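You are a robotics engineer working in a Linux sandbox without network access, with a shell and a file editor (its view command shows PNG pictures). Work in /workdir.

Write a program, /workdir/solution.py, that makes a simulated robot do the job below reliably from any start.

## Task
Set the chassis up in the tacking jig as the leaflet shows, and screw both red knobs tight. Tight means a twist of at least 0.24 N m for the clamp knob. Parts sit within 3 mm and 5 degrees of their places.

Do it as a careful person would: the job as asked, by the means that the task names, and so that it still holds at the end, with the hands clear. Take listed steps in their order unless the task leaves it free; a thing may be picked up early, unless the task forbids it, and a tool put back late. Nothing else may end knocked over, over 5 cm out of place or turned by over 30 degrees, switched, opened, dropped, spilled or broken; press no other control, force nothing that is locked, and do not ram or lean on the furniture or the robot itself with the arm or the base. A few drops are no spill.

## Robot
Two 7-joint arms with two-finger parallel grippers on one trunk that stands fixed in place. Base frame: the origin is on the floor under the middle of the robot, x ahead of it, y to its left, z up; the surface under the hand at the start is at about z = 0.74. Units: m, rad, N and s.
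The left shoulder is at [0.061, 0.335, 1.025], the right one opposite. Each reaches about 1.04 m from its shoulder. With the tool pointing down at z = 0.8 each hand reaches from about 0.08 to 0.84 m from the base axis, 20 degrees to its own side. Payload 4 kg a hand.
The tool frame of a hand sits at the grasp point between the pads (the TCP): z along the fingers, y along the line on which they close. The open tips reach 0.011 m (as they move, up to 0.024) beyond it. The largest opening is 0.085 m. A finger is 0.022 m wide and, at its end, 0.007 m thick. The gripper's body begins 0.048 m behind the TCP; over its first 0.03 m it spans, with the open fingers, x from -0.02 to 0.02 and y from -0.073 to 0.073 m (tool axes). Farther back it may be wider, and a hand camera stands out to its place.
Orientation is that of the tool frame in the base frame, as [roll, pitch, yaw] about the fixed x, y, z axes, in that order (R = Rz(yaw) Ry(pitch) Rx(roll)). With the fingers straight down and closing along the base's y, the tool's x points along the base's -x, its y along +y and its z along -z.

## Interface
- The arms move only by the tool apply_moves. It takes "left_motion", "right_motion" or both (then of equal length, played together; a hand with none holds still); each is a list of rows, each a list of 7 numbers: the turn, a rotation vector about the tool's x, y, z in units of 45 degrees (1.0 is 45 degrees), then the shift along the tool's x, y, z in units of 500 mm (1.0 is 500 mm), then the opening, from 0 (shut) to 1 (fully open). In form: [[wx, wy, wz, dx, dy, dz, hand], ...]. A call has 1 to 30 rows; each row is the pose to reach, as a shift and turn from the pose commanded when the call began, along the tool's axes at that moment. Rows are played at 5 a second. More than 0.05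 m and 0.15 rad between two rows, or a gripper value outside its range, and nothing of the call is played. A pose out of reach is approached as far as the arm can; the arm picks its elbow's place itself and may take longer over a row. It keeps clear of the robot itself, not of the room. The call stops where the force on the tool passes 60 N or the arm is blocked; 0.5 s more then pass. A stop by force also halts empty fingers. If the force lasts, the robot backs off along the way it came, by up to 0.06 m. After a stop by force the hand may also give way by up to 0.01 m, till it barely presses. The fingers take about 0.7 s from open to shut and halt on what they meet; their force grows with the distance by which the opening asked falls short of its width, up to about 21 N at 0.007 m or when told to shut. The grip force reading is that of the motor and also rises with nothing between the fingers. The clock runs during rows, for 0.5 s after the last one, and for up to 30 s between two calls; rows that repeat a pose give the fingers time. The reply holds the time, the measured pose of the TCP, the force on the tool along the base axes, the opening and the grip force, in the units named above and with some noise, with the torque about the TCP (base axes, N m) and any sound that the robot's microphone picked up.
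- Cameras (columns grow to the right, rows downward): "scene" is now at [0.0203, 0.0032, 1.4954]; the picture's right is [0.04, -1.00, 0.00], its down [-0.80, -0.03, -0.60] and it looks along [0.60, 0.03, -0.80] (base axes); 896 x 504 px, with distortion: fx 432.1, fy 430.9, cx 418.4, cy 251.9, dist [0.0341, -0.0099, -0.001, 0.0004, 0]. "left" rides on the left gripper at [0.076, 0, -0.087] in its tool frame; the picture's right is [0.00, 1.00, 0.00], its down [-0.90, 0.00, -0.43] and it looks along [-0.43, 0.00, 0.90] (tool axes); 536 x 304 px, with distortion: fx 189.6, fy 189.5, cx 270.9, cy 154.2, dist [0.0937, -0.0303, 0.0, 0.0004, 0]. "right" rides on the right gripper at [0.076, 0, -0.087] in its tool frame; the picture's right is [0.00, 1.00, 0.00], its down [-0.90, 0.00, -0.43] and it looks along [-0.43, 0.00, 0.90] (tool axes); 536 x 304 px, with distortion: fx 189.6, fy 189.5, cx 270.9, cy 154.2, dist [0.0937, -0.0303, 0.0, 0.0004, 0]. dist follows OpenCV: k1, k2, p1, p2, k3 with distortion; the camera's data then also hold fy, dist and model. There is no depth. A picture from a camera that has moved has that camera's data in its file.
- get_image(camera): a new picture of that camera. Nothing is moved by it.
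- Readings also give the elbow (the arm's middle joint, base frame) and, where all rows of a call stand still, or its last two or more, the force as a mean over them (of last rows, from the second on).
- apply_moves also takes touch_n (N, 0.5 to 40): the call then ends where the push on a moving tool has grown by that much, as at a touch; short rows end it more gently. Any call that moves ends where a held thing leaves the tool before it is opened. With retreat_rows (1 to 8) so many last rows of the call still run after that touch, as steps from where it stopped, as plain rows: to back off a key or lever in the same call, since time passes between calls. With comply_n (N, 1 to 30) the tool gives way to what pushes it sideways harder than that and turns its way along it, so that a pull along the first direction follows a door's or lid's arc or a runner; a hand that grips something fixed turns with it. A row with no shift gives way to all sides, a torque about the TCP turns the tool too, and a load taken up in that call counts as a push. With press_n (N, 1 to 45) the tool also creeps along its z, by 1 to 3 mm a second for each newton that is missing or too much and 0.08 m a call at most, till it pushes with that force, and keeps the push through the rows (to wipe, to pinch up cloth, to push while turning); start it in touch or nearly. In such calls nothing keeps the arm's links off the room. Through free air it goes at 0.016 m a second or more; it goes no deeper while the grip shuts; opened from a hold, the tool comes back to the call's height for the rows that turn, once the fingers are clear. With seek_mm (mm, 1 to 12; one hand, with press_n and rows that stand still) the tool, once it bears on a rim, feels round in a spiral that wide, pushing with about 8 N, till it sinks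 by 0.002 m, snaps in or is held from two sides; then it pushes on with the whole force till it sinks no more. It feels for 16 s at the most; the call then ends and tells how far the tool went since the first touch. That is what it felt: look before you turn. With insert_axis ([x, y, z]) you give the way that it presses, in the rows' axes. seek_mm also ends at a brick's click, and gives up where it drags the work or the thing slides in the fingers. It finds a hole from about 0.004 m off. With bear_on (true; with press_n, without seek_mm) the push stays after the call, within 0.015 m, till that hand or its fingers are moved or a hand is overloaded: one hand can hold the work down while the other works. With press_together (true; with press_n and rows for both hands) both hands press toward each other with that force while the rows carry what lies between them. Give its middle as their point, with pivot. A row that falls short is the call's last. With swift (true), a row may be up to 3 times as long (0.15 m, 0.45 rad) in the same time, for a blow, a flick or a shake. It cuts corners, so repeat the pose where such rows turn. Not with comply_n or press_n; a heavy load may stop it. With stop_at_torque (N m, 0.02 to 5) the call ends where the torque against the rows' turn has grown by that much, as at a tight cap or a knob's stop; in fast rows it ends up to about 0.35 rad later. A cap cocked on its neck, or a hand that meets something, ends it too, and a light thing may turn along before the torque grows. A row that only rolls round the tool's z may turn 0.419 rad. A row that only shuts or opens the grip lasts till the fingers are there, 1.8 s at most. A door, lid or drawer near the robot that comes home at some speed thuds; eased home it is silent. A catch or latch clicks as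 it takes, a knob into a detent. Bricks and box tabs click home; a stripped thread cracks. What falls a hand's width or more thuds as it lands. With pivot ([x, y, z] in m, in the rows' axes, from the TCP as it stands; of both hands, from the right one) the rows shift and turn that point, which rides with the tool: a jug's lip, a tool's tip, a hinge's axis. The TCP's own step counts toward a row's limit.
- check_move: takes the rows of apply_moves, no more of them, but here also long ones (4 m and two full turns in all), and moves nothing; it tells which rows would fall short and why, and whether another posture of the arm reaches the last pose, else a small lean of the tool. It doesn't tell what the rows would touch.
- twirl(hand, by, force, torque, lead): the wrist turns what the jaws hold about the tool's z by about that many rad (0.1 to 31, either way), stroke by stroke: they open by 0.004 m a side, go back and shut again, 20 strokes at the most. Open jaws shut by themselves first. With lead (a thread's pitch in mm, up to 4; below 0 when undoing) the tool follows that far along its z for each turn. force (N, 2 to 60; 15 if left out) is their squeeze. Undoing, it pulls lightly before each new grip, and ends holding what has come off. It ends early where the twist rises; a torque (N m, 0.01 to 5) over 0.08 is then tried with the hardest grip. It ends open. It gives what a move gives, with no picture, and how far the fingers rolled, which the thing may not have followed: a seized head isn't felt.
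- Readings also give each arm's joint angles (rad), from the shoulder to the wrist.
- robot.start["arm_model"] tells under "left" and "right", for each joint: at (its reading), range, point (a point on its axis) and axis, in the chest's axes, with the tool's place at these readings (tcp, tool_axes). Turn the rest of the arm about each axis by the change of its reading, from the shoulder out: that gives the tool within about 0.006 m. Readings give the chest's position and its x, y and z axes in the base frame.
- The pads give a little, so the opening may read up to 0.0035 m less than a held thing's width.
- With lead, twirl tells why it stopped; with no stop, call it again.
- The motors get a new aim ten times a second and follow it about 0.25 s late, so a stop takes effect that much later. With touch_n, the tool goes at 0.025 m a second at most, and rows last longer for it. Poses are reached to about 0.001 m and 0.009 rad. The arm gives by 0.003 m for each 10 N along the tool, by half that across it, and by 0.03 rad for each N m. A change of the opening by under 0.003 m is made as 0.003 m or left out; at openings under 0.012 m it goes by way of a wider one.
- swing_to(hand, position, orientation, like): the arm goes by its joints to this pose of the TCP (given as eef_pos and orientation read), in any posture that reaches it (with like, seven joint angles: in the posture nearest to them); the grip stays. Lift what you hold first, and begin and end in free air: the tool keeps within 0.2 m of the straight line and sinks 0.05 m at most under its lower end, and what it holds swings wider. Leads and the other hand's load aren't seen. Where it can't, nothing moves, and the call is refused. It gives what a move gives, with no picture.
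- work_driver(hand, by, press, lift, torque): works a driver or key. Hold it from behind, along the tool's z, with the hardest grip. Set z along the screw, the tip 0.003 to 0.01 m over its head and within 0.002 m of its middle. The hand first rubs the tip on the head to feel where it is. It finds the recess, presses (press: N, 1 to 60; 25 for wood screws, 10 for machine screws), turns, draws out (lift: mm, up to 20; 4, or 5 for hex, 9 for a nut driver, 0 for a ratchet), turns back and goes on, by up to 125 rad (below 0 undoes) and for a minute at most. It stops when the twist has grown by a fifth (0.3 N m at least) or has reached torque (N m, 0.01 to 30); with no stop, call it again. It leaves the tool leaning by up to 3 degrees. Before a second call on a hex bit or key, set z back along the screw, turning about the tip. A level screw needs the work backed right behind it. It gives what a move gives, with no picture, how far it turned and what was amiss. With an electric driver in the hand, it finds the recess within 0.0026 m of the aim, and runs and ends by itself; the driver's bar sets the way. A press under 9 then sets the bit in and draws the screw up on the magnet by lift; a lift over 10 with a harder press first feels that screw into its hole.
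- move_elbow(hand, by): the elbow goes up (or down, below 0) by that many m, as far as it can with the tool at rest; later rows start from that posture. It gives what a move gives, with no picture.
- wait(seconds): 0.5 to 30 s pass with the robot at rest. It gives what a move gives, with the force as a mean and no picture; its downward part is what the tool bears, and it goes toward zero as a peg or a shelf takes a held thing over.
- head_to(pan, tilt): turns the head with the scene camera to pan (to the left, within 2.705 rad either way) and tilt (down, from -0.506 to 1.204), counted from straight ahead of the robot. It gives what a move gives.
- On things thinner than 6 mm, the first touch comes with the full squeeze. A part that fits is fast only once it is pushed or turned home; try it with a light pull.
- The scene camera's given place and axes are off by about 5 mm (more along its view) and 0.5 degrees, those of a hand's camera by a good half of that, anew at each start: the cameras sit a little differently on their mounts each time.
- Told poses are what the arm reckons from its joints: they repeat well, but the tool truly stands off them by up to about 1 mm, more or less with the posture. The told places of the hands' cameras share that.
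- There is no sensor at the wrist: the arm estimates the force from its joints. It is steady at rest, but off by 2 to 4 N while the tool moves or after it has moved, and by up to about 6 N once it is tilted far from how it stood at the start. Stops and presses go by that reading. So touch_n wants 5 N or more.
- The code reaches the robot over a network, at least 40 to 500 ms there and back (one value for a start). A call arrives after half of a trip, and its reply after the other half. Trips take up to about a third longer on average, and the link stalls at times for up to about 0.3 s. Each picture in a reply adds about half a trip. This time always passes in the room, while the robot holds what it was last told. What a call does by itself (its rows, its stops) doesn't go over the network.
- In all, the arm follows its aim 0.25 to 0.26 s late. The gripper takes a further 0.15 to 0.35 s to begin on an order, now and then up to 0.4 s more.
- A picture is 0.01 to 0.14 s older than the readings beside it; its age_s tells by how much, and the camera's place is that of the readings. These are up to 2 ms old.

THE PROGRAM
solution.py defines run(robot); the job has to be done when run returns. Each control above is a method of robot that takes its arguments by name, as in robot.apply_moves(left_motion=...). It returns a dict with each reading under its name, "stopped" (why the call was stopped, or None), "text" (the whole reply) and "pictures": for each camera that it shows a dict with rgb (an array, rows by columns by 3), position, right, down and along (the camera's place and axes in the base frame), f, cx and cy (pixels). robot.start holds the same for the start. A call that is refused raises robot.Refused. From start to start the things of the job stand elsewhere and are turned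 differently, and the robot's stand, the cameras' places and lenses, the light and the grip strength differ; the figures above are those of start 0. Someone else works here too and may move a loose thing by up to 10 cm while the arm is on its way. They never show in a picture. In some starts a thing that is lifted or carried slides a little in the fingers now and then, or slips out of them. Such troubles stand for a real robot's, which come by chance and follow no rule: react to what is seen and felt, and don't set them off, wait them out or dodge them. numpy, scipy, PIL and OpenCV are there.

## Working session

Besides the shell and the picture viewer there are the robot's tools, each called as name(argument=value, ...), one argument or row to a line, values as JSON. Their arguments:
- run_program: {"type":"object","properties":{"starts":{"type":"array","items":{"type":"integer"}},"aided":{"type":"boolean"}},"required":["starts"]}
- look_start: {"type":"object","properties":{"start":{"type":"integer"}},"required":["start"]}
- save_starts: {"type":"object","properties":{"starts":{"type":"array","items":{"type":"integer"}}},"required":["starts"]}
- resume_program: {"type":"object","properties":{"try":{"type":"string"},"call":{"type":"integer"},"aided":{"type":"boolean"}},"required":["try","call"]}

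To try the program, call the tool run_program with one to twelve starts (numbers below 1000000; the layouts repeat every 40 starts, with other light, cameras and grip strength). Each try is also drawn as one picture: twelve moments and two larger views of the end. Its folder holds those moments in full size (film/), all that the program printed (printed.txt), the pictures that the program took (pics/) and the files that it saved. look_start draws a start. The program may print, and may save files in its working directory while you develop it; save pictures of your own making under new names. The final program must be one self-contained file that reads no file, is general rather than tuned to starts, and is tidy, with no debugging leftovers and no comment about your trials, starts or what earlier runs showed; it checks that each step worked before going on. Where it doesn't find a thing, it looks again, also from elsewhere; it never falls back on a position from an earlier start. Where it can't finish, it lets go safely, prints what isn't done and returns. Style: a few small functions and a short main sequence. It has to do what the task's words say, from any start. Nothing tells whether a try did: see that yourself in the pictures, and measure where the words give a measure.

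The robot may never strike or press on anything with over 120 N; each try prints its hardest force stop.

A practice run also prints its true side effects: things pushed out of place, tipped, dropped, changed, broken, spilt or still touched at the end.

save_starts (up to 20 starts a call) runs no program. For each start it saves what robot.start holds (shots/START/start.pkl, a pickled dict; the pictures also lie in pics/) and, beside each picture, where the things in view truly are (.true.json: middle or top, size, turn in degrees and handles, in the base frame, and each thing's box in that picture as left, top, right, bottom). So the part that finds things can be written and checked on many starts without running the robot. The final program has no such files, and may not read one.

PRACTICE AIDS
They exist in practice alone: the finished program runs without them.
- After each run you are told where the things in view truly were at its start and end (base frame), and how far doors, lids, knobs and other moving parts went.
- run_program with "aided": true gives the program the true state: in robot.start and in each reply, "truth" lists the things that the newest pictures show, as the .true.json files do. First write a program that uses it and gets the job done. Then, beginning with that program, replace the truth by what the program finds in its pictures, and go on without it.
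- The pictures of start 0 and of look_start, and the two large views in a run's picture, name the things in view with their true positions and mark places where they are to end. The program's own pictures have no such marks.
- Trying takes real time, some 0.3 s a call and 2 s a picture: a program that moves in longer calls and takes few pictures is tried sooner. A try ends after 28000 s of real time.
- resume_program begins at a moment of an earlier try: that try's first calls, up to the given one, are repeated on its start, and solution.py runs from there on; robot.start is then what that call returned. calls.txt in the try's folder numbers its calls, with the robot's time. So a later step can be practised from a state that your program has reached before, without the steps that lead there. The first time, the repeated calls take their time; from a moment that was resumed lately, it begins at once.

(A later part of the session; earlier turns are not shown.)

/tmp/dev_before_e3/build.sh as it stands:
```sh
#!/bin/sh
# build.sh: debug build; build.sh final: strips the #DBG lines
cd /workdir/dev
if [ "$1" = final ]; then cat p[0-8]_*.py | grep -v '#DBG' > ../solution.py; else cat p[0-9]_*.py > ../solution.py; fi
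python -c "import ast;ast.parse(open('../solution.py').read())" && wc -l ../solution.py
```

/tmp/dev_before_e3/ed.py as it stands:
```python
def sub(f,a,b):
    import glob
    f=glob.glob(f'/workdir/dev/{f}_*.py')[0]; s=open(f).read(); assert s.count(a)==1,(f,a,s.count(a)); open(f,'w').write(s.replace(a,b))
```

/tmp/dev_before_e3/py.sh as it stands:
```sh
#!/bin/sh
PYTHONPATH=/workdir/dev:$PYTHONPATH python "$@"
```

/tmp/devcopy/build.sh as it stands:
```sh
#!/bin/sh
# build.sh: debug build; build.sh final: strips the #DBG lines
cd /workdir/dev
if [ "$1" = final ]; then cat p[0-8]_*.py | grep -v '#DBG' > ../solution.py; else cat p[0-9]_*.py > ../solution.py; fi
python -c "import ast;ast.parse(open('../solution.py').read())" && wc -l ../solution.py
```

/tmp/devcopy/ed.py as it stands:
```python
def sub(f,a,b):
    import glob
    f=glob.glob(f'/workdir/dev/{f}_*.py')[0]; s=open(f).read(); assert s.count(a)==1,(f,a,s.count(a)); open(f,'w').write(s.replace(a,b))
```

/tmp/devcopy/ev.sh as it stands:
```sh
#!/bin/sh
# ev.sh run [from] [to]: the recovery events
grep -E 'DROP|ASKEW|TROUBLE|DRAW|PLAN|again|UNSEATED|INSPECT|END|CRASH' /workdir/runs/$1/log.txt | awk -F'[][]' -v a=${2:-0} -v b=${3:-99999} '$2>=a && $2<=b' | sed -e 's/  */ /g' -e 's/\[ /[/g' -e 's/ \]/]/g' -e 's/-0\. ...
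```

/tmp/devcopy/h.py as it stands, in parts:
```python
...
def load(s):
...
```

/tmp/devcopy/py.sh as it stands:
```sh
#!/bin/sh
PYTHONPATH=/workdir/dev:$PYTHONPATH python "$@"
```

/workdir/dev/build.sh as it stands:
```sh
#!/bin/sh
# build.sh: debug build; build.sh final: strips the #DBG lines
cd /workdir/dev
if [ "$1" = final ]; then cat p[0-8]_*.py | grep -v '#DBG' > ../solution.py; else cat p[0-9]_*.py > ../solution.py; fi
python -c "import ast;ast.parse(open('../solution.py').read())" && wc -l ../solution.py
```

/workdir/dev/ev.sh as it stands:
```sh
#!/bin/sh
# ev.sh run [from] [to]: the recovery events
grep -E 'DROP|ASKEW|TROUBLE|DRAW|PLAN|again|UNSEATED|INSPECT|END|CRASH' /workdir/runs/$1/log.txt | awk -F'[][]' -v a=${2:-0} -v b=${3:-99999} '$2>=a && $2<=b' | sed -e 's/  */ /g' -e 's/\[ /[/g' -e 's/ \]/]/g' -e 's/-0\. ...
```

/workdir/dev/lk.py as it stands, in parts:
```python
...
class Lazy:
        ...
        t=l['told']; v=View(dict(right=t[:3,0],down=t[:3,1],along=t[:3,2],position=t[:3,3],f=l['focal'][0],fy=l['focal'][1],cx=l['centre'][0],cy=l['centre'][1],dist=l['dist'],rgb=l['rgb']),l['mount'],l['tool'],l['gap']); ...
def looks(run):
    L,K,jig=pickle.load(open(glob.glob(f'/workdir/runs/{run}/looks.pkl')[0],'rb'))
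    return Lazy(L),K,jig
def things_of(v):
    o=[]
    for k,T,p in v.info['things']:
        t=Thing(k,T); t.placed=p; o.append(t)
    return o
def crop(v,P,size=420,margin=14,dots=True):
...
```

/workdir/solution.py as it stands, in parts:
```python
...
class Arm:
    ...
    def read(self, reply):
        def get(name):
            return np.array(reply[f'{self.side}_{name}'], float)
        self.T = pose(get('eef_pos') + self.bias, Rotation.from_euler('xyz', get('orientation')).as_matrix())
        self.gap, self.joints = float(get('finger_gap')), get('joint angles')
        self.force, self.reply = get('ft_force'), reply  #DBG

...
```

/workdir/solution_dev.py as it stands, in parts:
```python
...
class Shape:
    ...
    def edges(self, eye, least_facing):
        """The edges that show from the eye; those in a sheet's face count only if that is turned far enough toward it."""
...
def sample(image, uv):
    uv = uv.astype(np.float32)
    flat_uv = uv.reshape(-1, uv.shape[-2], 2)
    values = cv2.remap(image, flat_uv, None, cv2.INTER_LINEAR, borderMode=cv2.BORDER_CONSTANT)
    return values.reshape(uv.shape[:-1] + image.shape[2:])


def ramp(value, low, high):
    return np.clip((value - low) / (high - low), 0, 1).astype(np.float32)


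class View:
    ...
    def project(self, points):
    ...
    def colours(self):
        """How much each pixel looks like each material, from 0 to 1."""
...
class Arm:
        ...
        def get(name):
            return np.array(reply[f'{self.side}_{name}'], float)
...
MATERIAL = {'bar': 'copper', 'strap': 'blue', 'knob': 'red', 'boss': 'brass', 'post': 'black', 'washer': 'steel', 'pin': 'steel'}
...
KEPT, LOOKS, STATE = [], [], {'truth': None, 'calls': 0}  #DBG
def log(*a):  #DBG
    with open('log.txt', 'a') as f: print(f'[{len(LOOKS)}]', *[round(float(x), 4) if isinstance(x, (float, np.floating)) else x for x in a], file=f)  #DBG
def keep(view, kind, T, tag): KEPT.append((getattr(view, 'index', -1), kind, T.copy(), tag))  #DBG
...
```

```bash
cd /workdir/dev; ./build.sh; (./py.sh smoke.py 0 9 25 > /tmp/o0.txt 2>&1 &); timeout 550 ./py.sh smoke.py 5 24 39 > /tmp/o1.txt 2>&1; sleep 20; cat /tmp/o0.txt /tmp/o1.txt
```

```text
2016 ../solution.py
0 The chassis is set up and both knobs are tight.
   sim 1023 calls 432 lead 0.03 cpu 53 stops 4
9 The chassis is set up and both knobs are tight.
   sim 990 calls 411 lead 0.03 cpu 46 stops 2
25 The chassis is set up and both knobs are tight.
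   sim 1060 calls 445 lead 0.028 cpu 48 stops 5
5 The chassis is set up and both knobs are tight.
   sim 1081 calls 456 lead 0.027 cpu 65 stops 6
24 The chassis is set up and both knobs are tight.
   sim 988 calls 414 lead 0.075 cpu 42 stops 3
39 The chassis is set up and both knobs are tight.
   sim 968 calls 403 lead 0.042 cpu 35 stops 2
```

run_program(
  starts=[85,89,105,40,41,42,43,44,46,48,67,68],
)

```text
start 85: the simulator could not run this start; take another

start 89: the simulator could not run this start; take another

start 105: the simulator could not run this start; take another

start 40: the simulator could not run this start; take another

start 41: the simulator could not run this start; take another

start 42: the simulator could not run this start; take another

start 43: the simulator could not run this start; take another

start 44: the simulator could not run this start; take another

start 46: the simulator could not run this start; take another

start 48: the simulator could not run this start; take another

start 67: the simulator could not run this start; take another

start 68: the simulator could not run this start; take another
```

```bash
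free -m; ps aux --sort=-rss | head -8 | cut -c1-200; ls -la /workdir/runs | tail -5; df -h /workdir /tmp | tail -2; python -c "import ast;ast.parse(open('/workdir/solution.py').read());print('ok')"; ls -la /workdir
```

```text
               total        used        free      shared  buff/cache   available
Mem:            3984         312        3739          13         112        3671
Swap:              0           0           0
USER       PID %CPU %MEM    VSZ   RSS TTY      STAT START   TIME COMMAND
root         1  0.4  0.3  70464 15440 ?        S<Ll 04:38   3:43 /process_api --firecracker-init --addr 0.0.0.0:2024 --max-ws-buffer-size 32768 --block-local-connections --log-vsock-port 5002 --contro
agent    15292  0.0  0.1   7112  4232 ?        R    18:44   0:00 ps aux --sort=-rss
agent    15294  0.0  0.0   7696  3356 ?        S    18:44   0:00 cut -c1-200
agent      445  0.0  0.0   6112  3328 ?        Ss   04:38   0:00 bash /dev/fd/3
agent    15287  0.0  0.0   6112  3320 ?        S    18:44   0:00 bash /dev/fd/3
agent    15293  0.0  0.0   7296  2804 ?        R    18:44   0:00 head -8
drwxr-xr-x   4 agent agent 4096 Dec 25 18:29 033_start48
drwxr-xr-x   4 agent agent 4096 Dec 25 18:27 033_start67
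drwxr-xr-x   4 agent agent 4096 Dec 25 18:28 033_start68
drwxr-xr-x   4 agent agent 4096 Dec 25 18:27 033_start85
drwxr-xr-x   4 agent agent 4096 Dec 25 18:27 033_start89
/dev/vda        252G   11G   71G  14% /
/dev/vda        252G   11G   71G  14% /
ok
total 244
drwxr-xr-x   8 agent agent   4096 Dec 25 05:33 .
drwxr-xr-x  22 root  root    4096 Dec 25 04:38 ..
drwxr-xr-x   8 agent agent   4096 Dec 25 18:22 dev
drwxr-xr-x   2 agent agent   4096 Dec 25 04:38 pics
drwxr-xr-x 102 agent agent   4096 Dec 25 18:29 runs
drwxr-xr-x  42 agent agent   4096 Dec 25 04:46 shots
-rw-r--r--   1 agent agent 104439 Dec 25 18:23 solution.py
-rw-r--r--   1 agent agent 104439 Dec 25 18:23 solution_dev.py
drwxr-xr-x   3 agent agent   4096 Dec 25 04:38 start0
drwxr-xr-x   2 agent agent   4096 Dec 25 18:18 v
```

```bash
cd /workdir/runs; for d in 033_*; do echo "$d: $(ls $d | tr '\n' ' ') pics $(ls $d/pics | wc -l) log $(wc -l < $d/log.txt 2>/dev/null) $(stat -c %y $d/log.txt 2>/dev/null | cut -c12-19)"; done; tail -5 033_start85/log.txt | cut -c1-200; tail -3 033_start48/log.txt | cut -c1-200
```

```text
033_start105: log.txt pics printed.txt solution.py  pics 68 log 12 18:31:54
033_start40: log.txt pics printed.txt solution.py  pics 68 log 13 18:32:25
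033_start41: log.txt pics printed.txt solution.py  pics 68 log 13 18:33:57
033_start42: log.txt pics printed.txt solution.py  pics 60 log 12 18:32:31
033_start43: log.txt pics printed.txt solution.py  pics 60 log 12 18:33:35
033_start44: log.txt pics printed.txt solution.py  pics 68 log 14 18:33:59
033_start46: log.txt pics printed.txt solution.py  pics 60 log 13 18:43:57
033_start48: log.txt pics printed.txt solution.py  pics 60 log 13 18:33:21
033_start67: log.txt pics printed.txt solution.py  pics 60 log 14 18:33:32
033_start68: log.txt pics printed.txt solution.py  pics 68 log 14 18:32:47
033_start85: log.txt pics printed.txt solution.py  pics 68 log 15 18:34:32
033_start89: log.txt pics printed.txt solution.py  pics 60 log 13 18:31:03
[26] plate divider [0.76, 0.72]
[26] plate spine [0.58]
[26] small washer 0.57 [ 0.7  -0.27  0.77] 0; 0.57 [ 0.7  -0.32  0.77] 0;
[30]   close washer 0.67 [ 0.7  -0.32  0.77] 0; 0.63 [ 0.7  -0.27  0.77] 0;
[30] small bar 0.86 [ 0.86 -0.3   0.75] 0; 0.75 [ 0.54 -0.17  0.75] 0; 0.36 [0.63 0.32 0.76] 1;
[26] plate divider [0.88, 0.8]
[26] plate spine [0.73]
[26] small washer 0.70 [ 0.74 -0.31  0.77] 0; 0.69 [ 0.74 -0.26  0.77] 0;
```

```bash
cd /workdir/dev; grep -n "\.colours\|\.logs" p[0-9]*.py | cut -c1-170; cat > e38.py <<'E'
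from ed import sub
sub('p2','''    @functools.cached_property
    def logs(self):''','''    def logs(self):''')
sub('p2','''        """How much each pixel looks like each material, from 0 to 1."""
        light, warm, yellow = self.logs.mean(2), self.logs[..., 0] - self.logs[..., 1], self.logs[..., 1] - self.logs[..., 2]
''','''        """How much each pixel looks like each material, from 0 to 255."""
        logs = self.logs()
        light, warm, yellow = logs.mean(2), logs[..., 0] - logs[..., 1], logs[..., 1] - logs[..., 2]
''')
sub('p2','''        return {'blue': ramp(-warm - yellow, 0.25, 0.5),
                'red': ramp(warm - 1.5 * abs(yellow), 0.12, 0.3),
                'copper': ramp(warm - 0.35 * yellow, 0.06, 0.2) * ramp(yellow, 0.15, 0.27),
                'brass': ramp(yellow - warm, 0.28, 0.42),
                'black': ramp(-light, 0.5, 0.9) * ramp(-abs(warm + yellow), -0.7, -0.4),
                'steel': ramp(speckle, 0.01, 0.05) * grey, 'grey': grey}
''','''        shares = {'blue': ramp(-warm - yellow, 0.25, 0.5),
                  'red': ramp(warm - 1.5 * abs(yellow), 0.12, 0.3),
                  'copper': ramp(warm - 0.35 * yellow, 0.06, 0.2) * ramp(yellow, 0.15, 0.27),
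                  'brass': ramp(yellow - warm, 0.28, 0.42),
                  'black': ramp(-light, 0.5, 0.9) * ramp(-abs(warm + yellow), -0.7, -0.4),
                  'steel': ramp(speckle, 0.01, 0.05) * grey, 'grey': grey}
        return {name: (255 * share).round().astype(np.uint8) for name, share in shares.items()}

    def colour(self, name, uv):
        return sample(self.colours[name], uv) / np.float32(255)
''')
sub('p4',"weight * sample(view.colours[name], uv)","weight * view.colour(name, uv)")
sub('p4',"0.3 * sample(view.colours[MATERIAL.get(kind, 'grey')], inside + moved)","0.3 * view.colour(MATERIAL.get(kind, 'grey'), inside + moved)")
sub('p4',"sample(view.colours[MATERIAL.get(kind, 'grey')], view.project(0.3 * middles[:, None] + 0.7 * (middles[:, None] + edges[:, :3])))","view.colour(MATERIAL.get(kind, 'grey'), view.project(middles[:, None] + 0.7 * edges[:, :3]))")
sub('p4',"    return {name: total[name] / count for name in total}","    return {name: (total[name] / count).astype(np.float32) for name in total}")
# debug: stream the looks to disk
sub('p9',"        LOOKS.append(dict(rgb","        LOOKS.append(0); dump(dict(rgb")
sub('p9',"def keep(view, kind, T, tag): KEPT.append((getattr(view, 'index', -1), kind, T.copy(), tag))  #DBG","def dump(x):  #DBG\n    with open('stream.pkl', 'ab') as f: pickle.dump(x, f)  #DBG\ndef keep(view, kind, T, tag): dump((getattr(view, 'index', -1), kind, T.copy(), tag))  #DBG")
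sub('p9',"pickle.dump((LOOKS, KEPT, cell.jig), open('looks.pkl', 'wb')); log('END', round(time.time() - STATE['t0']), 'cpu', round(time.process_time()))","log('END', round(time.time() - STATE['t0']), 'cpu', round(time.process_time()), 'MB', resource.getrusage(0).ru_maxrss // 1024)")
sub('p9',"import pickle, time, os, traceback","import pickle, time, os, traceback, resource")
E
python e38.py; python - <<'E'
s=open('/workdir/dev/lk.py').read()
s=s.replace("def looks(run):\n","""def looks(run):
    if os.path.exists(f'/workdir/runs/{run}/stream.pkl'):
        L,K=[],[]; f=open(f'/workdir/runs/{run}/stream.pkl','rb')
        try:
            while 1: x=pickle.load(f); (L if isinstance(x,dict) else K).append(x)
        except (EOFError,pickle.UnpicklingError): pass
        return Lazy(L),K,L[-1]['things'][0][1]
""")
open('/workdir/dev/lk.py','w').write(s)
E
./py.sh t46.py
```

```text
p2_vision.py:89:        light, warm, yellow = self.logs.mean(2), self.logs[..., 0] - self.logs[..., 1], self.logs[..., 1] - self.logs[..., 2]
p4_find.py:80:    total, count, points = dict.fromkeys(views[0].colours, 0), 0.2, level(z)
p4_find.py:88:        total = {name: total[name] + weight * sample(view.colours[name], uv) for name in total}
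p4_find.py:131:        total += (0.7 * sharp + 0.3 * sample(view.colours[MATERIAL.get(kind, 'grey')], inside + moved)).sum(1)
p4_find.py:232:        colour = sample(view.colours[MATERIAL.get(kind, 'grey')], view.project(0.3 * middles[:, None] + 0.7 * (middles[:, None] + edges[:, :3])))
bare rss 12 anon 4 peak 12
numpy rss 28 anon 12 peak 28
cv2 rss 43 anon 16 peak 43
ndimage rss 74 anon 34 peak 74
spatial rss 78 anon 36 peak 78
program rss 97 anon 51 peak 97
cell rss 112 anon 65 peak 112
views rss 140 anon 93 peak 140
found rss 243 anon 189 peak 277
108.65874695777893 [('washer', 783.5, -264.6, 767.5), ('washer', 773.2, -213.6, 767.4), ('bar', 677.2, -425.8, 745.3), ('bar', 529.8, 180.3, 743.9), ('strap', 667.9, -177.0, 744.1), ('strap', 535.3, -205.8, 744.3), ('knob', 455.3, -3.6, 749.0), ('knob', 775.3, -392.1, 749.5), ('boss', 744.2, -2.9, 767.2), ('boss', 603.3, -252.3, 747.5), ('post', 812.9, 58.8, 773.7), ('post', 773.2, -344.7, 773.8), ('pin', 516.8, 77.0, 761.2), ('pin', 793.1, 296.0, 761.7)]
freed rss 194 anon 140 peak 243
post rss 194 anon 140 peak 232
knob rss 194 anon 140 peak 253
strap rss 194 anon 140 peak 233
boss rss 194 anon 140 peak 266
spine rss 194 anon 141 peak 260
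press rss 194 anon 141 peak 194
```

```bash
cd /workdir/dev; ./build.sh; rm -rf /workdir/runs/033_* /tmp/devcopy
```

```text
2022 ../solution.py
```

run_program(
  starts=[125,129,145,80,81,82,83,84,86,88],
)

```text
start 125: the program ran to its end; ended at 1905 s after 665 calls; force stops 0; side effects: none; picture: runs/034_start125/film.png
truly, at the start (base frame, m): chassis channel middle [0.416, 0.31, 0.76], turned 85.0 degrees; spine plate middle [0.73, 0.354, 0.767], turned -103.0 degrees; vented end wall middle [0.661, 0.429, 0.767], turned -13.0 degrees; arched divider middle [0.644, 0.355, 0.767], turned -13.0 degrees; arched divider middle [0.635, 0.318, 0.767], turned -13.0 degrees; vented end wall middle [0.653, 0.392, 0.767], turned -13.0 degrees; copper backing bar middle [0.856, -0.301, 0.746], turned -169.0 degrees; locating pin middle [0.634, -0.158, 0.748], turned 30.0 degrees; weld boss middle [0.827, -0.312, 0.748], turned -77.0 degrees; heel post middle [0.767, 0.089, 0.775], turned -161.0 degrees; clamp strap middle [0.586, -0.31, 0.745], turned -64.0 degrees; thick washer middle [0.701, -0.265, 0.768], turned -87.0 degrees; copper backing bar middle [0.535, -0.17, 0.746], turned 132.0 degrees; locating pin middle [0.917, -0.183, 0.762], turned -78.0 degrees; weld boss middle [0.724, -0.383, 0.748], turned 41.0 degrees; heel post middle [0.618, -0.166, 0.775], turned -62.0 degrees
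truly, at the end (base frame, m): chassis channel middle [0.619, 0.05, 0.788], turned 90.0 degrees; spine plate middle [0.619, 0.05, 0.789], turned 90.0 degrees; vented end wall middle [0.619, 0.122, 0.789], turned 0.0 degrees; arched divider middle [0.619, 0.026, 0.789], turned 0.0 degrees; arched divider middle [0.619, 0.074, 0.789], turned 0.0 degrees; vented end wall middle [0.619, -0.022, 0.789], turned 0.0 degrees; copper backing bar middle [0.62, -0.022, 0.762], turned -90.0 degrees; locating pin middle [0.596, 0.098, 0.77], turned 86.0 degrees; weld boss middle [0.595, 0.098, 0.778], turned 74.0 degrees; heel post middle [0.62, 0.184, 0.783], turned 154.0 degrees; clamp strap middle [0.62, -0.054, 0.813], turned -90.0 degrees; copper backing bar middle [0.62, 0.122, 0.762], turned 90.0 degrees; locating pin middle [0.644, 0.002, 0.77], turned -101.0 degrees; weld boss middle [0.643, 0.002, 0.778], turned 56.0 degrees; heel post middle [0.62, -0.084, 0.783], turned 13.0 degrees; clamp strap middle [0.62, 0.154, 0.813], turned 90.0 degrees
The chassis is set up and both knobs are tight.
placed 20 jig [619.15  50.75]

start 129: the program ran to its end; ended at 2187 s after 727 calls; force stops 0; side effects: none; picture: runs/034_start129/film.png
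truly, at the start (base frame, m): chassis channel middle [0.373, 0.108, 0.76], turned 47.0 degrees; spine plate middle [0.734, 0.406, 0.767], turned -123.0 degrees; vented end wall middle [0.695, 0.499, 0.767], turned -33.0 degrees; arched divider middle [0.654, 0.436, 0.767], turned -33.0 degrees; arched divider middle [0.633, 0.404, 0.767], turned -33.0 degrees; vented end wall middle [0.674, 0.468, 0.767], turned -33.0 degrees; copper backing bar middle [0.425, -0.028, 0.746], turned -103.0 degrees; locating pin middle [0.492, 0.114, 0.748], turned 90.0 degrees; weld boss middle [0.543, -0.328, 0.748], turned 2.0 degrees; heel post middle [0.782, 0.156, 0.775], turned 1.0 degrees; clamp strap middle [0.424, -0.105, 0.745], turned 32.0 degrees; thick washer middle [0.692, -0.237, 0.768], turned -86.0 degrees; copper backing bar middle [0.6, -0.258, 0.746], turned 16.0 degrees; locating pin middle [0.311, -0.158, 0.762], turned 77.0 degrees; weld boss middle [0.651, 0.147, 0.768], turned 26.0 degrees; heel post middle [0.729, -0.09, 0.775], turned 73.0 degrees
truly, at the end (base frame, m): chassis channel middle [0.62, 0.099, 0.788], turned 90.0 degrees; spine plate middle [0.62, 0.099, 0.789], turned 89.0 degrees; vented end wall middle [0.621, 0.171, 0.789], turned 0.0 degrees; arched divider middle [0.62, 0.075, 0.789], turned 0.0 degrees; arched divider middle [0.621, 0.123, 0.789], turned 0.0 degrees; vented end wall middle [0.62, 0.027, 0.789], turned 0.0 degrees; copper backing bar middle [0.62, 0.172, 0.762], turned -90.0 degrees; locating pin middle [0.596, 0.148, 0.77], turned -102.0 degrees; weld boss middle [0.644, 0.051, 0.778], turned 90.0 degrees; heel post middle [0.62, 0.234, 0.783], turned -45.0 degrees; clamp strap middle [0.62, 0.204, 0.813],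 turned 90.0 degrees; copper backing bar middle [0.62, 0.028, 0.762], turned 90.0 degrees; locating pin middle [0.644, 0.051, 0.77], turned 56.0 degrees; weld boss middle [0.596, 0.147, 0.778], turned 58.0 degrees; heel post middle [0.62, -0.034, 0.783], turned 132.0 degrees; clamp strap middle [0.62, -0.005, 0.813], turned -89.0 degrees
Looking again: the strap is no longer where it was
The chassis is set up and both knobs are tight.
placed 20 jig [619.03  99.47]

start 145: the program ran to its end; ended at 1802 s after 642 calls; force stops 0; side effects: none; picture: runs/034_start145/film.png
truly, at the start (base frame, m): chassis channel middle [0.391, 0.395, 0.76], turned -96.0 degrees; spine plate middle [0.754, 0.379, 0.767], turned -94.0 degrees; vented end wall middle [0.673, 0.442, 0.767], turned -4.0 degrees; arched divider middle [0.669, 0.366, 0.767], turned -4.0 degrees; arched divider middle [0.666, 0.328, 0.767], turned -4.0 degrees; vented end wall middle [0.671, 0.404, 0.767], turned -4.0 degrees; copper backing bar middle [0.569, -0.244, 0.746], turned -166.0 degrees; locating pin middle [0.898, -0.188, 0.762], turned -167.0 degrees; weld boss middle [0.475, -0.333, 0.76], turned -6.0 degrees; heel post middle [0.813, -0.199, 0.775], turned -160.0 degrees; clamp strap middle [0.48, 0.013, 0.745], turned -168.0 degrees; thick washer middle [0.699, -0.226, 0.768], turned -90.0 degrees; copper backing bar middle [0.447, -0.346, 0.746], turned -73.0 degrees; locating pin middle [0.577, -0.109, 0.762], turned 167.0 degrees; weld boss middle [0.656, -0.023, 0.768], turned -179.0 degrees; heel post middle [0.633, -0.171, 0.749], turned -88.0 degrees
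truly, at the end (base frame, m): chassis channel middle [0.621, 0.099, 0.788], turned 90.0 degrees; spine plate middle [0.621, 0.1, 0.789], turned 90.0 degrees; vented end wall middle [0.621, 0.172, 0.789], turned 0.0 degrees; arched divider middle [0.621, 0.076, 0.789], turned 0.0 degrees; arched divider middle [0.621, 0.124, 0.789], turned 0.0 degrees; vented end wall middle [0.62, 0.027, 0.789], turned 0.0 degrees; copper backing bar middle [0.62, 0.172, 0.762], turned -90.0 degrees; locating pin middle [0.644, 0.052, 0.77], turned 95.0 degrees; weld boss middle [0.596, 0.148, 0.778], turned 82.0 degrees; heel post middle [0.62, -0.034, 0.783], turned -114.0 degrees; clamp strap middle [0.62, 0.204, 0.813], turned 90.0 degrees; thick washer middle [0.62, 0.204, 0.82], turned -61.0 degrees; copper backing bar middle [0.62, 0.028, 0.762], turned -90.0 degrees; locating pin middle [0.596, 0.148, 0.77], turned 124.0 degrees; weld boss middle [0.644, 0.052, 0.778], turned -120.0 degrees; heel post middle [0.62, 0.234, 0.783], turned 3.0 degrees
The chassis is set up and both knobs are tight.
placed 20 jig [621.54  99.17]

start 80: the program ran to its end; ended at 1985 s after 679 calls; force stops 0; side effects: none; picture: runs/034_start80/film.png
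truly, at the start (base frame, m): chassis channel middle [0.443, 0.077, 0.76], turned -54.0 degrees; spine plate middle [0.707, 0.312, 0.767], turned -115.0 degrees; vented end wall middle [0.655, 0.399, 0.767], turned -25.0 degrees; arched divider middle [0.623, 0.33, 0.767], turned -25.0 degrees; arched divider middle [0.607, 0.295, 0.767], turned -25.0 degrees; vented end wall middle [0.639, 0.365, 0.767], turned -25.0 degrees; copper backing bar middle [0.479, -0.293, 0.746], turned 93.0 degrees; locating pin middle [0.603, -0.289, 0.762], turned 177.0 degrees; weld boss middle [0.587, 0.103, 0.768], turned -177.0 degrees; heel post middle [0.561, -0.276, 0.775], turned 84.0 degrees; clamp strap middle [0.514, -0.208, 0.745], turned -122.0 degrees; thick washer middle [0.664, -0.264, 0.768], turned -96.0 degrees; copper backing bar middle [0.909, -0.309, 0.746], turned -176.0 degrees; locating pin middle [0.527, -0.386, 0.762], turned -28.0 degrees; weld boss middle [0.587, 0.034, 0.768], turned -148.0 degrees; heel post middle [0.787, -0.031, 0.775], turned -7.0 degrees
truly, at the end (base frame, m): chassis channel middle [0.62, 0.049, 0.788], turned -90.0 degrees; spine plate middle [0.621, 0.049, 0.789], turned 90.0 degrees; vented end wall middle [0.621, 0.121, 0.789], turned 0.0 degrees; arched divider middle [0.621, 0.025, 0.789], turned 0.0 degrees; arched divider middle [0.621, 0.073, 0.789], turned 0.0 degrees; vented end wall middle [0.62, -0.023, 0.789], turned 0.0 degrees; copper backing bar middle [0.62, 0.122, 0.762], turned 90.0 degrees; locating pin middle [0.596, 0.098, 0.77], turned -95.0 degrees; weld boss middle [0.644, 0.002, 0.778], turned 108.0 degrees; heel post middle [0.62, -0.084, 0.783], turned 174.0 degrees; clamp strap middle [0.621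, 0.154, 0.813], turned 89.0 degrees; copper backing bar middle [0.62, -0.022, 0.762], turned 90.0 degrees; locating pin middle [0.644, 0.002, 0.77], turned 58.0 degrees; weld boss middle [0.597, 0.098, 0.778], turned -102.0 degrees; heel post middle [0.62, 0.184, 0.783], turned -37.0 degrees; clamp strap middle [0.621, -0.055, 0.813], turned -90.0 degrees
The chassis is set up and both knobs are tight.
placed 20 jig [620.64  50.84]

start 81: the program ran to its end; ended at 1851 s after 676 calls; force stops 0; side effects: none; picture: runs/034_start81/film.png
truly, at the start (base frame, m): chassis channel middle [0.438, 0.05, 0.76], turned -83.0 degrees; spine plate middle [0.691, 0.373, 0.767], turned -86.0 degrees; vented end wall middle [0.603, 0.424, 0.767], turned 4.0 degrees; arched divider middle [0.609, 0.348, 0.767], turned 4.0 degrees; arched divider middle [0.612, 0.31, 0.767], turned 4.0 degrees; vented end wall middle [0.606, 0.386, 0.767], turned 4.0 degrees; copper backing bar middle [0.537, -0.417, 0.746], turned -2.0 degrees; locating pin middle [0.742, -0.017, 0.762], turned 33.0 degrees; weld boss middle [0.642, 0.035, 0.768], turned -149.0 degrees; heel post middle [0.759, 0.043, 0.775], turned -21.0 degrees; clamp strap middle [0.744, -0.471, 0.745], turned 27.0 degrees; thick washer middle [0.699, -0.276, 0.768], turned -90.0 degrees; copper backing bar middle [0.878, -0.287, 0.746], turned 97.0 degrees; locating pin middle [0.572, -0.155, 0.762], turned -5.0 degrees; weld boss middle [0.64, -0.202, 0.748], turned -31.0 degrees; heel post middle [0.607, -0.325, 0.775], turned 6.0 degrees
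truly, at the end (base frame, m): chassis channel middle [0.62, 0.049, 0.788], turned -90.0 degrees; spine plate middle [0.621, 0.05, 0.789], turned -90.0 degrees; vented end wall middle [0.621, 0.121, 0.789], turned 0.0 degrees; arched divider middle [0.621, 0.026, 0.789], turned 0.0 degrees; arched divider middle [0.621, 0.074, 0.789], turned 0.0 degrees; vented end wall middle [0.621, -0.023, 0.789], turned 0.0 degrees; copper backing bar middle [0.62, -0.022, 0.762], turned 90.0 degrees; locating pin middle [0.596, 0.098, 0.77], turned 103.0 degrees; weld boss middle [0.596, 0.097, 0.778], turned -92.0 degrees; heel post middle [0.62, 0.184, 0.783], turned -51.0 degrees; clamp strap middle [0.62, -0.055, 0.813], turned -87.0 degrees; copper backing bar middle [0.62, 0.122, 0.762], turned 90.0 degrees; locating pin middle [0.644, 0.002, 0.77], turned 80.0 degrees; weld boss middle [0.644, 0.002, 0.778], turned -31.0 degrees; heel post middle [0.62, -0.084, 0.783], turned 100.0 degrees; clamp strap middle [0.621, 0.155, 0.813], turned 90.0 degrees
Looking again: the bar slipped out of the fingers
Looking again: the strap slipped out of the fingers
The chassis is set up and both knobs are tight.
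placed 20 jig [619.32  49.99]

start 82: the program ran to its end; ended at 1605 s after 600 calls; force stops 0; side effects: none; picture: runs/034_start82/film.png
truly, at the start (base frame, m): chassis channel middle [0.442, 0.14, 0.76], turned 168.0 degrees; spine plate middle [0.748, 0.335, 0.767], turned -74.0 degrees; vented end wall middle [0.651, 0.366, 0.767], turned 16.0 degrees; arched divider middle [0.673, 0.293, 0.767], turned 16.0 degrees; arched divider middle [0.683, 0.257, 0.767], turned 16.0 degrees; vented end wall middle [0.662, 0.33, 0.767], turned 16.0 degrees; copper backing bar middle [0.791, 0.003, 0.746], turned -29.0 degrees; locating pin middle [0.538, -0.15, 0.762], turned 46.0 degrees; weld boss middle [0.561, -0.303, 0.748], turned 153.0 degrees; heel post middle [0.812, -0.083, 0.775], turned 98.0 degrees; clamp strap middle [0.627, -0.273, 0.745], turned -66.0 degrees; thick washer middle [0.749, -0.326, 0.768], turned -90.0 degrees; copper backing bar middle [0.483, -0.007, 0.746], turned 32.0 degrees; locating pin middle [0.811, -0.443, 0.762], turned 155.0 degrees; weld boss middle [0.681, -0.245, 0.748], turned -156.0 degrees; heel post middle [0.823, -0.158, 0.775], turned -88.0 degrees
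truly, at the end (base frame, m): chassis channel middle [0.671, -0.001, 0.788], turned 90.0 degrees; spine plate middle [0.671, -0.001, 0.789], turned -90.0 degrees; vented end wall middle [0.671, 0.071, 0.789], turned 0.0 degrees; arched divider middle [0.671, -0.025, 0.789], turned 0.0 degrees; arched divider middle [0.671, 0.023, 0.789], turned 0.0 degrees; vented end wall middle [0.671, -0.073, 0.789], turned 0.0 degrees; copper backing bar middle [0.67, -0.072, 0.762], turned -90.0 degrees; locating pin middle [0.646, 0.048, 0.77], turned 2.0 degrees; weld boss middle [0.694, -0.048, 0.778], turned 169.0 degrees; heel post middle [0.67, 0.134, 0.783], turned 68.0 degrees; clamp strap middle [0.67, 0.105, 0.813], turned 90.0 degrees; copper backing bar middle [0.67, 0.072, 0.762], turned 90.0 degrees; locating pin middle [0.694, -0.048, 0.77], turned -101.0 degrees; weld boss middle [0.646, 0.048, 0.778], turned -154.0 degrees; heel post middle [0.67, -0.134, 0.783], turned -42.0 degrees; clamp strap middle [0.67, -0.104, 0.813], turned -90.0 degrees
The chassis is set up and both knobs are tight.
placed 20 jig [669.44   0.21]

start 83: the program ran to its end; ended at 1510 s after 568 calls; force stops 0; side effects: none; picture: runs/034_start83/film.png
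truly, at the start (base frame, m): chassis channel middle [0.535, 0.374, 0.76], turned -137.0 degrees; spine plate middle [0.804, 0.379, 0.767], turned -84.0 degrees; vented end wall middle [0.715, 0.426, 0.767], turned 6.0 degrees; arched divider middle [0.723, 0.351, 0.767], turned 6.0 degrees; arched divider middle [0.727, 0.313, 0.767], turned 6.0 degrees; vented end wall middle [0.719, 0.388, 0.767], turned 6.0 degrees; copper backing bar middle [0.447, -0.083, 0.746], turned -73.0 degrees; locating pin middle [0.54, -0.418, 0.762], turned 151.0 degrees; weld boss middle [0.706, -0.403, 0.748], turned 137.0 degrees; heel post middle [0.731, -0.026, 0.775], turned -37.0 degrees; clamp strap middle [0.357, -0.352, 0.745], turned -74.0 degrees; thick washer middle [0.67, -0.274, 0.768], turned -86.0 degrees; copper backing bar middle [0.573, -0.274, 0.746], turned 139.0 degrees; locating pin middle [0.409, -0.228, 0.762], turned -46.0 degrees; weld boss middle [0.515, -0.204, 0.748], turned 98.0 degrees; heel post middle [0.77, -0.182, 0.775], turned -16.0 degrees
truly, at the end (base frame, m): chassis channel middle [0.621, 0.05, 0.788], turned 90.0 degrees; spine plate middle [0.621, 0.05, 0.789], turned -90.0 degrees; vented end wall middle [0.62, 0.122, 0.789], turned 0.0 degrees; arched divider middle [0.621, 0.026, 0.789], turned 0.0 degrees; arched divider middle [0.621, 0.074, 0.789], turned 0.0 degrees; vented end wall middle [0.621, -0.023, 0.789], turned 0.0 degrees; copper backing bar middle [0.62, 0.122, 0.762], turned -90.0 degrees; locating pin middle [0.644, 0.002, 0.77], turned -102.0 degrees; weld boss middle [0.644, 0.002, 0.778], turned 152.0 degrees; heel post middle [0.62, 0.184, 0.783], turned -67.0 degrees; clamp strap middle [0.621, -0.055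, 0.813], turned -90.0 degrees; thick washer middle [0.62, 0.154, 0.82], turned -40.0 degrees; copper backing bar middle [0.62, -0.022, 0.762], turned 90.0 degrees; locating pin middle [0.596, 0.098, 0.77], turned 30.0 degrees; weld boss middle [0.596, 0.098, 0.778], turned 97.0 degrees; heel post middle [0.62, -0.084, 0.783], turned 29.0 degrees
The chassis is set up and both knobs are tight.
placed 20 jig [619.73  49.34]

start 84: the program ran to its end; ended at 1804 s after 685 calls; force stops 0; side effects: none; picture: runs/034_start84/film.png
truly, at the start (base frame, m): chassis channel middle [0.49, 0.331, 0.76], turned -64.0 degrees; spine plate middle [0.764, 0.344, 0.767], turned -85.0 degrees; vented end wall middle [0.675, 0.392, 0.767], turned 5.0 degrees; arched divider middle [0.682, 0.317, 0.767], turned 5.0 degrees; arched divider middle [0.686, 0.279, 0.767], turned 5.0 degrees; vented end wall middle [0.679, 0.355, 0.767], turned 5.0 degrees; copper backing bar middle [0.496, -0.105, 0.746], turned 10.0 degrees; locating pin middle [0.757, 0.007, 0.762], turned 32.0 degrees; weld boss middle [0.614, -0.243, 0.748], turned -108.0 degrees; heel post middle [0.595, -0.192, 0.775], turned -109.0 degrees; clamp strap middle [0.587, -0.368, 0.745], turned 130.0 degrees; thick washer middle [0.699, -0.276, 0.768], turned -90.0 degrees; copper backing bar middle [0.458, -0.006, 0.746], turned 100.0 degrees; locating pin middle [0.528, -0.296, 0.762], turned -93.0 degrees; weld boss middle [0.662, -0.255, 0.748], turned 16.0 degrees; heel post middle [0.829, -0.346, 0.775], turned 79.0 degrees
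truly, at the end (base frame, m): chassis channel middle [0.619, 0.05, 0.788], turned -90.0 degrees; spine plate middle [0.619, 0.049, 0.789], turned -90.0 degrees; vented end wall middle [0.619, 0.122, 0.789], turned 0.0 degrees; arched divider middle [0.619, 0.026, 0.789], turned 0.0 degrees; arched divider middle [0.619, 0.074, 0.789], turned 0.0 degrees; vented end wall middle [0.619, -0.022, 0.789], turned -180.0 degrees; copper backing bar middle [0.62, -0.022, 0.762], turned 90.0 degrees; locating pin middle [0.596, 0.098, 0.77], turned -32.0 degrees; weld boss middle [0.643, 0.002, 0.778], turned 50.0 degrees; heel post middle [0.62, 0.184, 0.783], turned -121.0 degrees; clamp strap middle [0.62, -0.055, 0.813], turned -89.0 degrees; thick washer middle [0.62, 0.154, 0.82], turned -38.0 degrees; copper backing bar middle [0.62, 0.122, 0.762], turned 90.0 degrees; locating pin middle [0.644, 0.002, 0.77], turned -11.0 degrees; weld boss middle [0.595, 0.098, 0.778], turned 15.0 degrees; heel post middle [0.62, -0.084, 0.783], turned 139.0 degrees
Looking again: the boss slipped out of the fingers
The chassis is set up and both knobs are tight.
placed 20 jig [619.28  50.34]

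start 86: the program ran to its end; ended at 2103 s after 749 calls; force stops 0; side effects: none; picture: runs/034_start86/film.png
truly, at the start (base frame, m): chassis channel middle [0.438, 0.309, 0.76], turned 103.0 degrees; spine plate middle [0.821, 0.319, 0.767], turned -88.0 degrees; vented end wall middle [0.735, 0.373, 0.767], turned 2.0 degrees; arched divider middle [0.737, 0.297, 0.767], turned 2.0 degrees; arched divider middle [0.739, 0.259, 0.767], turned 2.0 degrees; vented end wall middle [0.736, 0.335, 0.767], turned 2.0 degrees; copper backing bar middle [0.536, -0.125, 0.746], turned -70.0 degrees; locating pin middle [0.819, 0.032, 0.762], turned -6.0 degrees; weld boss middle [0.699, -0.023, 0.768], turned -70.0 degrees; heel post middle [0.442, -0.19, 0.775], turned 122.0 degrees; clamp strap middle [0.873, -0.307, 0.745], turned 91.0 degrees; thick washer middle [0.754, -0.306, 0.768], turned -92.0 degrees; copper backing bar middle [0.535, -0.453, 0.746], turned -75.0 degrees; locating pin middle [0.734, -0.489, 0.762], turned 83.0 degrees; weld boss middle [0.754, -0.426, 0.748], turned 52.0 degrees; heel post middle [0.517, -0.209, 0.775], turned -118.0 degrees
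truly, at the end (base frame, m): chassis channel middle [0.67, 0.0, 0.788], turned 90.0 degrees; spine plate middle [0.67, -0.001, 0.789], turned -90.0 degrees; vented end wall middle [0.67, 0.072, 0.789], turned 0.0 degrees; arched divider middle [0.67, -0.025, 0.789], turned 0.0 degrees; arched divider middle [0.67, 0.023, 0.789], turned 0.0 degrees; vented end wall middle [0.67, -0.073, 0.789], turned 0.0 degrees; copper backing bar middle [0.67, 0.072, 0.762], turned -90.0 degrees; locating pin middle [0.646, 0.048, 0.77], turned -98.0 degrees; weld boss middle [0.646, 0.047, 0.778], turned 0.0 degrees; heel post middle [0.67, -0.134, 0.783], turned -163.0 degrees; clamp strap middle [0.67, -0.104, 0.813], turned -90.0 degrees; copper backing bar middle [0.67, -0.072, 0.762], turned -90.0 degrees; locating pin middle [0.694, -0.048, 0.77], turned -169.0 degrees; weld boss middle [0.694, -0.048, 0.778], turned 82.0 degrees; heel post middle [0.67, 0.134, 0.783], turned -148.0 degrees; clamp strap middle [0.67, 0.104, 0.813], turned 90.0 degrees
Looking again: the strap had too little room around it
Looking again: the strap had too little room around it
Looking again: the strap had too little room around it
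Looking again: the fingers did not get hold of the strap
Looking again: the strap had too little room around it
Looking again: the strap slipped out of the fingers
The chassis is set up and both knobs are tight.
placed 20 jig [668.68  -0.93]

start 88: the program ran to its end; ended at 2055 s after 764 calls; force stops 0; side effects: none; picture: runs/034_start88/film.png
truly, at the start (base frame, m): chassis channel middle [0.491, 0.261, 0.76], turned -123.0 degrees; spine plate middle [0.846, 0.371, 0.767], turned -93.0 degrees; vented end wall middle [0.765, 0.432, 0.767], turned -3.0 degrees; arched divider middle [0.761, 0.356, 0.767], turned -3.0 degrees; arched divider middle [0.759, 0.319, 0.767], turned -3.0 degrees; vented end wall middle [0.763, 0.394, 0.767], turned -3.0 degrees; copper backing bar middle [0.675, -0.178, 0.746], turned 176.0 degrees; locating pin middle [0.816, 0.081, 0.762], turned 179.0 degrees; weld boss middle [0.621, -0.078, 0.768], turned -37.0 degrees; heel post middle [0.692, -0.369, 0.775], turned -99.0 degrees; clamp strap middle [0.551, -0.169, 0.745], turned -76.0 degrees; thick washer middle [0.738, -0.263, 0.768], turned -90.0 degrees; copper backing bar middle [0.403, -0.142, 0.746], turned -178.0 degrees; locating pin middle [0.756, -0.082, 0.762], turned 7.0 degrees; weld boss middle [0.763, 0.048, 0.748], turned -168.0 degrees; heel post middle [0.895, -0.362, 0.775], turned 102.0 degrees
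truly, at the end (base frame, m): chassis channel middle [0.67, 0.049, 0.788], turned 90.0 degrees; spine plate middle [0.67, 0.049, 0.789], turned 90.0 degrees; vented end wall middle [0.671, 0.121, 0.789], turned 0.0 degrees; arched divider middle [0.671, 0.025, 0.789], turned 0.0 degrees; arched divider middle [0.671, 0.073, 0.789], turned 0.0 degrees; vented end wall middle [0.67, -0.023, 0.789], turned 0.0 degrees; copper backing bar middle [0.67, 0.122, 0.762], turned 90.0 degrees; locating pin middle [0.646, 0.098, 0.77], turned 112.0 degrees; weld boss middle [0.694, 0.001, 0.778], turned -64.0 degrees; heel post middle [0.67, 0.184, 0.783], turned -100.0 degrees; clamp strap middle [0.67, -0.054, 0.813], turned -90.0 degrees; copper backing bar middle [0.67, -0.022, 0.762], turned -90.0 degrees; locating pin middle [0.694, 0.002, 0.77], turned 79.0 degrees; weld boss middle [0.646, 0.097, 0.778], turned -165.0 degrees; heel post middle [0.67, -0.084, 0.783], turned 162.0 degrees; clamp strap middle [0.67, 0.155, 0.813], turned 90.0 degrees
Looking again: the bar slipped out of the fingers
Looking again: the wall slipped out of the fingers
Looking again: the strap slipped out of the fingers
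Looking again: the washer slipped out of the fingers
The chassis is set up and both knobs are tight.
placed 20 jig [669.72  50.46]
```

```bash
cd /workdir/runs; for d in 034_*; do echo "$d $(grep END $d/log.txt) | $(grep -E 'twirl' $d/log.txt | grep -c 'torque asked') tight | $(grep -E 'SEAT (knob|washer)' $d/log.txt | awk '{print $3,$4}' | tr '\n' ' ')"; done; grep twirl 034_start86/log.txt | tail -3 | cut -c1-420; cd ../dev; ./ev.sh 034_start86 | grep -E "strap|TROUBLE"; ls ../runs/034_start86/film; python - <<'E'
import cv2,numpy as np,glob
im=cv2.imread('/workdir/runs/034_start86/film.png'); print(im.shape)
E
```

```text
034_start125 [160] END 2752 cpu 204 MB 291 | 2 tight | washer 0.96 washer 0.93 knob 0.84 knob 0.87 
034_start129 [186] END 3018 cpu 242 MB 339 | 2 tight | washer 0.98 washer 0.86 knob 0.86 knob 0.84 
034_start145 [152] END 2703 cpu 180 MB 270 | 2 tight | washer 0.96 washer 1.0 knob 0.81 knob 0.8 
034_start80 [172] END 2741 cpu 194 MB 336 | 2 tight | washer 0.94 washer 0.97 knob 0.81 knob 0.72 
034_start81 [162] END 3003 cpu 370 MB 262 | 2 tight | washer 0.93 washer 0.93 knob 0.76 knob 0.85 
034_start82 [148] END 2548 cpu 193 MB 296 | 2 tight | washer 0.85 washer 0.91 knob 0.74 knob 0.72 
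034_start83 [136] END 2366 cpu 152 MB 294 | 2 tight | washer 0.95 washer 0.96 knob 0.77 knob 0.73 
034_start84 [178] END 2689 cpu 220 MB 334 | 2 tight | washer 0.99 washer 0.91 knob 0.82 knob 0.81 
034_start86 [198] END 3226 cpu 628 MB 282 | 2 tight | washer 0.86 washer 0.93 knob 0.79 knob 0.83 
034_start88 [186] END 3166 cpu 346 MB 303 | 2 tight | washer 0.82 washer 0.98 knob 0.84 knob 0.75 
[196] twirl [-0.7  -0.3  -0.39] -2.756 0.0473 None fingers rolled: 6.004 / strokes: 3
[196] twirl [-1.1  -0.6  -0.19] -2.745 0.0475 None fingers rolled: 6.004 / strokes: 3
[196] twirl [-0.9  -0.2  -0.29] -1.354 0.0473 the twist at the wrist rose to the torque asked for fingers rolled: 1.972 / strokes: 3 / stopped: the twist at the wrist rose to the torque asked for
[102] again strap 0.92 [0.51 -0.54 0] tilt 0 2 
[102] PLAN strap right 1.35 lean [15. 15.] head 120 [0 0 4.5] swing 0 from [0.64 -0.28 0.74] to [0.67 0.1 0.81] seat 881.9
[106] DRAW strap [871.16 -307.1 744.71] [14.14 -14.14 0] 38.4166
[106] TROUBLE the strap had too little room around it 841.6 927.1
[110] ASKEW strap 0.9 [885.38 -320.41 743.49] [0 0.01 -1.] False tr [885.3 -321.24 740.] 
[110] DRAW strap [885.38 -320.41 743.49] [0 -40. 0] 39.9314
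[110] TROUBLE the strap had too little room around it 841.6 986.3
[114] ASKEW strap 0.9 [886.1 -360.97 743.83] [0 -0.02 1.] False tr [885.38 -360.41 740.] 
[114] DRAW strap [886.1 -360.97 743.83] [-5.18 -19.32 0] 40.0595
[114] TROUBLE the strap had too little room around it 841.6 1046.6
[118] ASKEW strap 0.9 [882.26 -380.12 743.49] [0 -0.01 1.] False tr [880.92 -380.29 740.] 
[136] again strap 0.93 [0.61 -0.25 -0.51] tilt 0 2 
[136] PLAN strap right 7.03 lean [30. 30.] head -44 [0 0 7.5] swing 45 from [0.88 -0.38 0.74] to [0.46 0 0.74] stop 1184.2
[136] TROUBLE the fingers did not get hold of the strap 1123.3 1195.7
[140] ASKEW strap 0.89 [888.44 -377.12 743.94] [0 0.02 -1.] False tr [882.16 -380.09 740.] 
[140] DRAW strap [888.44 -377.12 743.94] [0 -20. 0] 39.5067
[140] TROUBLE the strap had too little room around it 1123.3 1253.6
[144] ASKEW strap 0.9 [888.2 -396.23 744.39] [0 -0.01 1.] False tr [888.44 -397.12 740.] 
[146] again strap 0.91 [0.15 -0.26 0.04] tilt 0 2 
[146] PLAN strap right 5.23 lean [22.5 22.5] head -38 [8. 0 6.5] swing 30 from [0.89 -0.4 0.74] to [0.46 0 0.74] stop 1304.5
[146] TROUBLE the strap slipped
[150] ASKEW strap 0.9 [882.38 -407.45 744.25] [0 0.01 -1.] False tr [886.36 -395.85 740.] 
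[168] again strap 0.9 [0.35 -0.16 -0.75] tilt 0 2 
[168] PLAN strap right 2.27 lean [22.5 22.5] head -34 [0 0 6.5] swing 0 from [0.88 -0.41 0.74] to [0.67 -0.11 0.81] seat 1452.3
00_0s.png
01_49s.png
02_98s.png
03_175s.png
04_291s.png
05_452s.png
06_694s.png
07_901s.png
08_1182s.png
09_1382s.png
10_1738s.png
11_2103s.png
(1000, 1280, 3)
```

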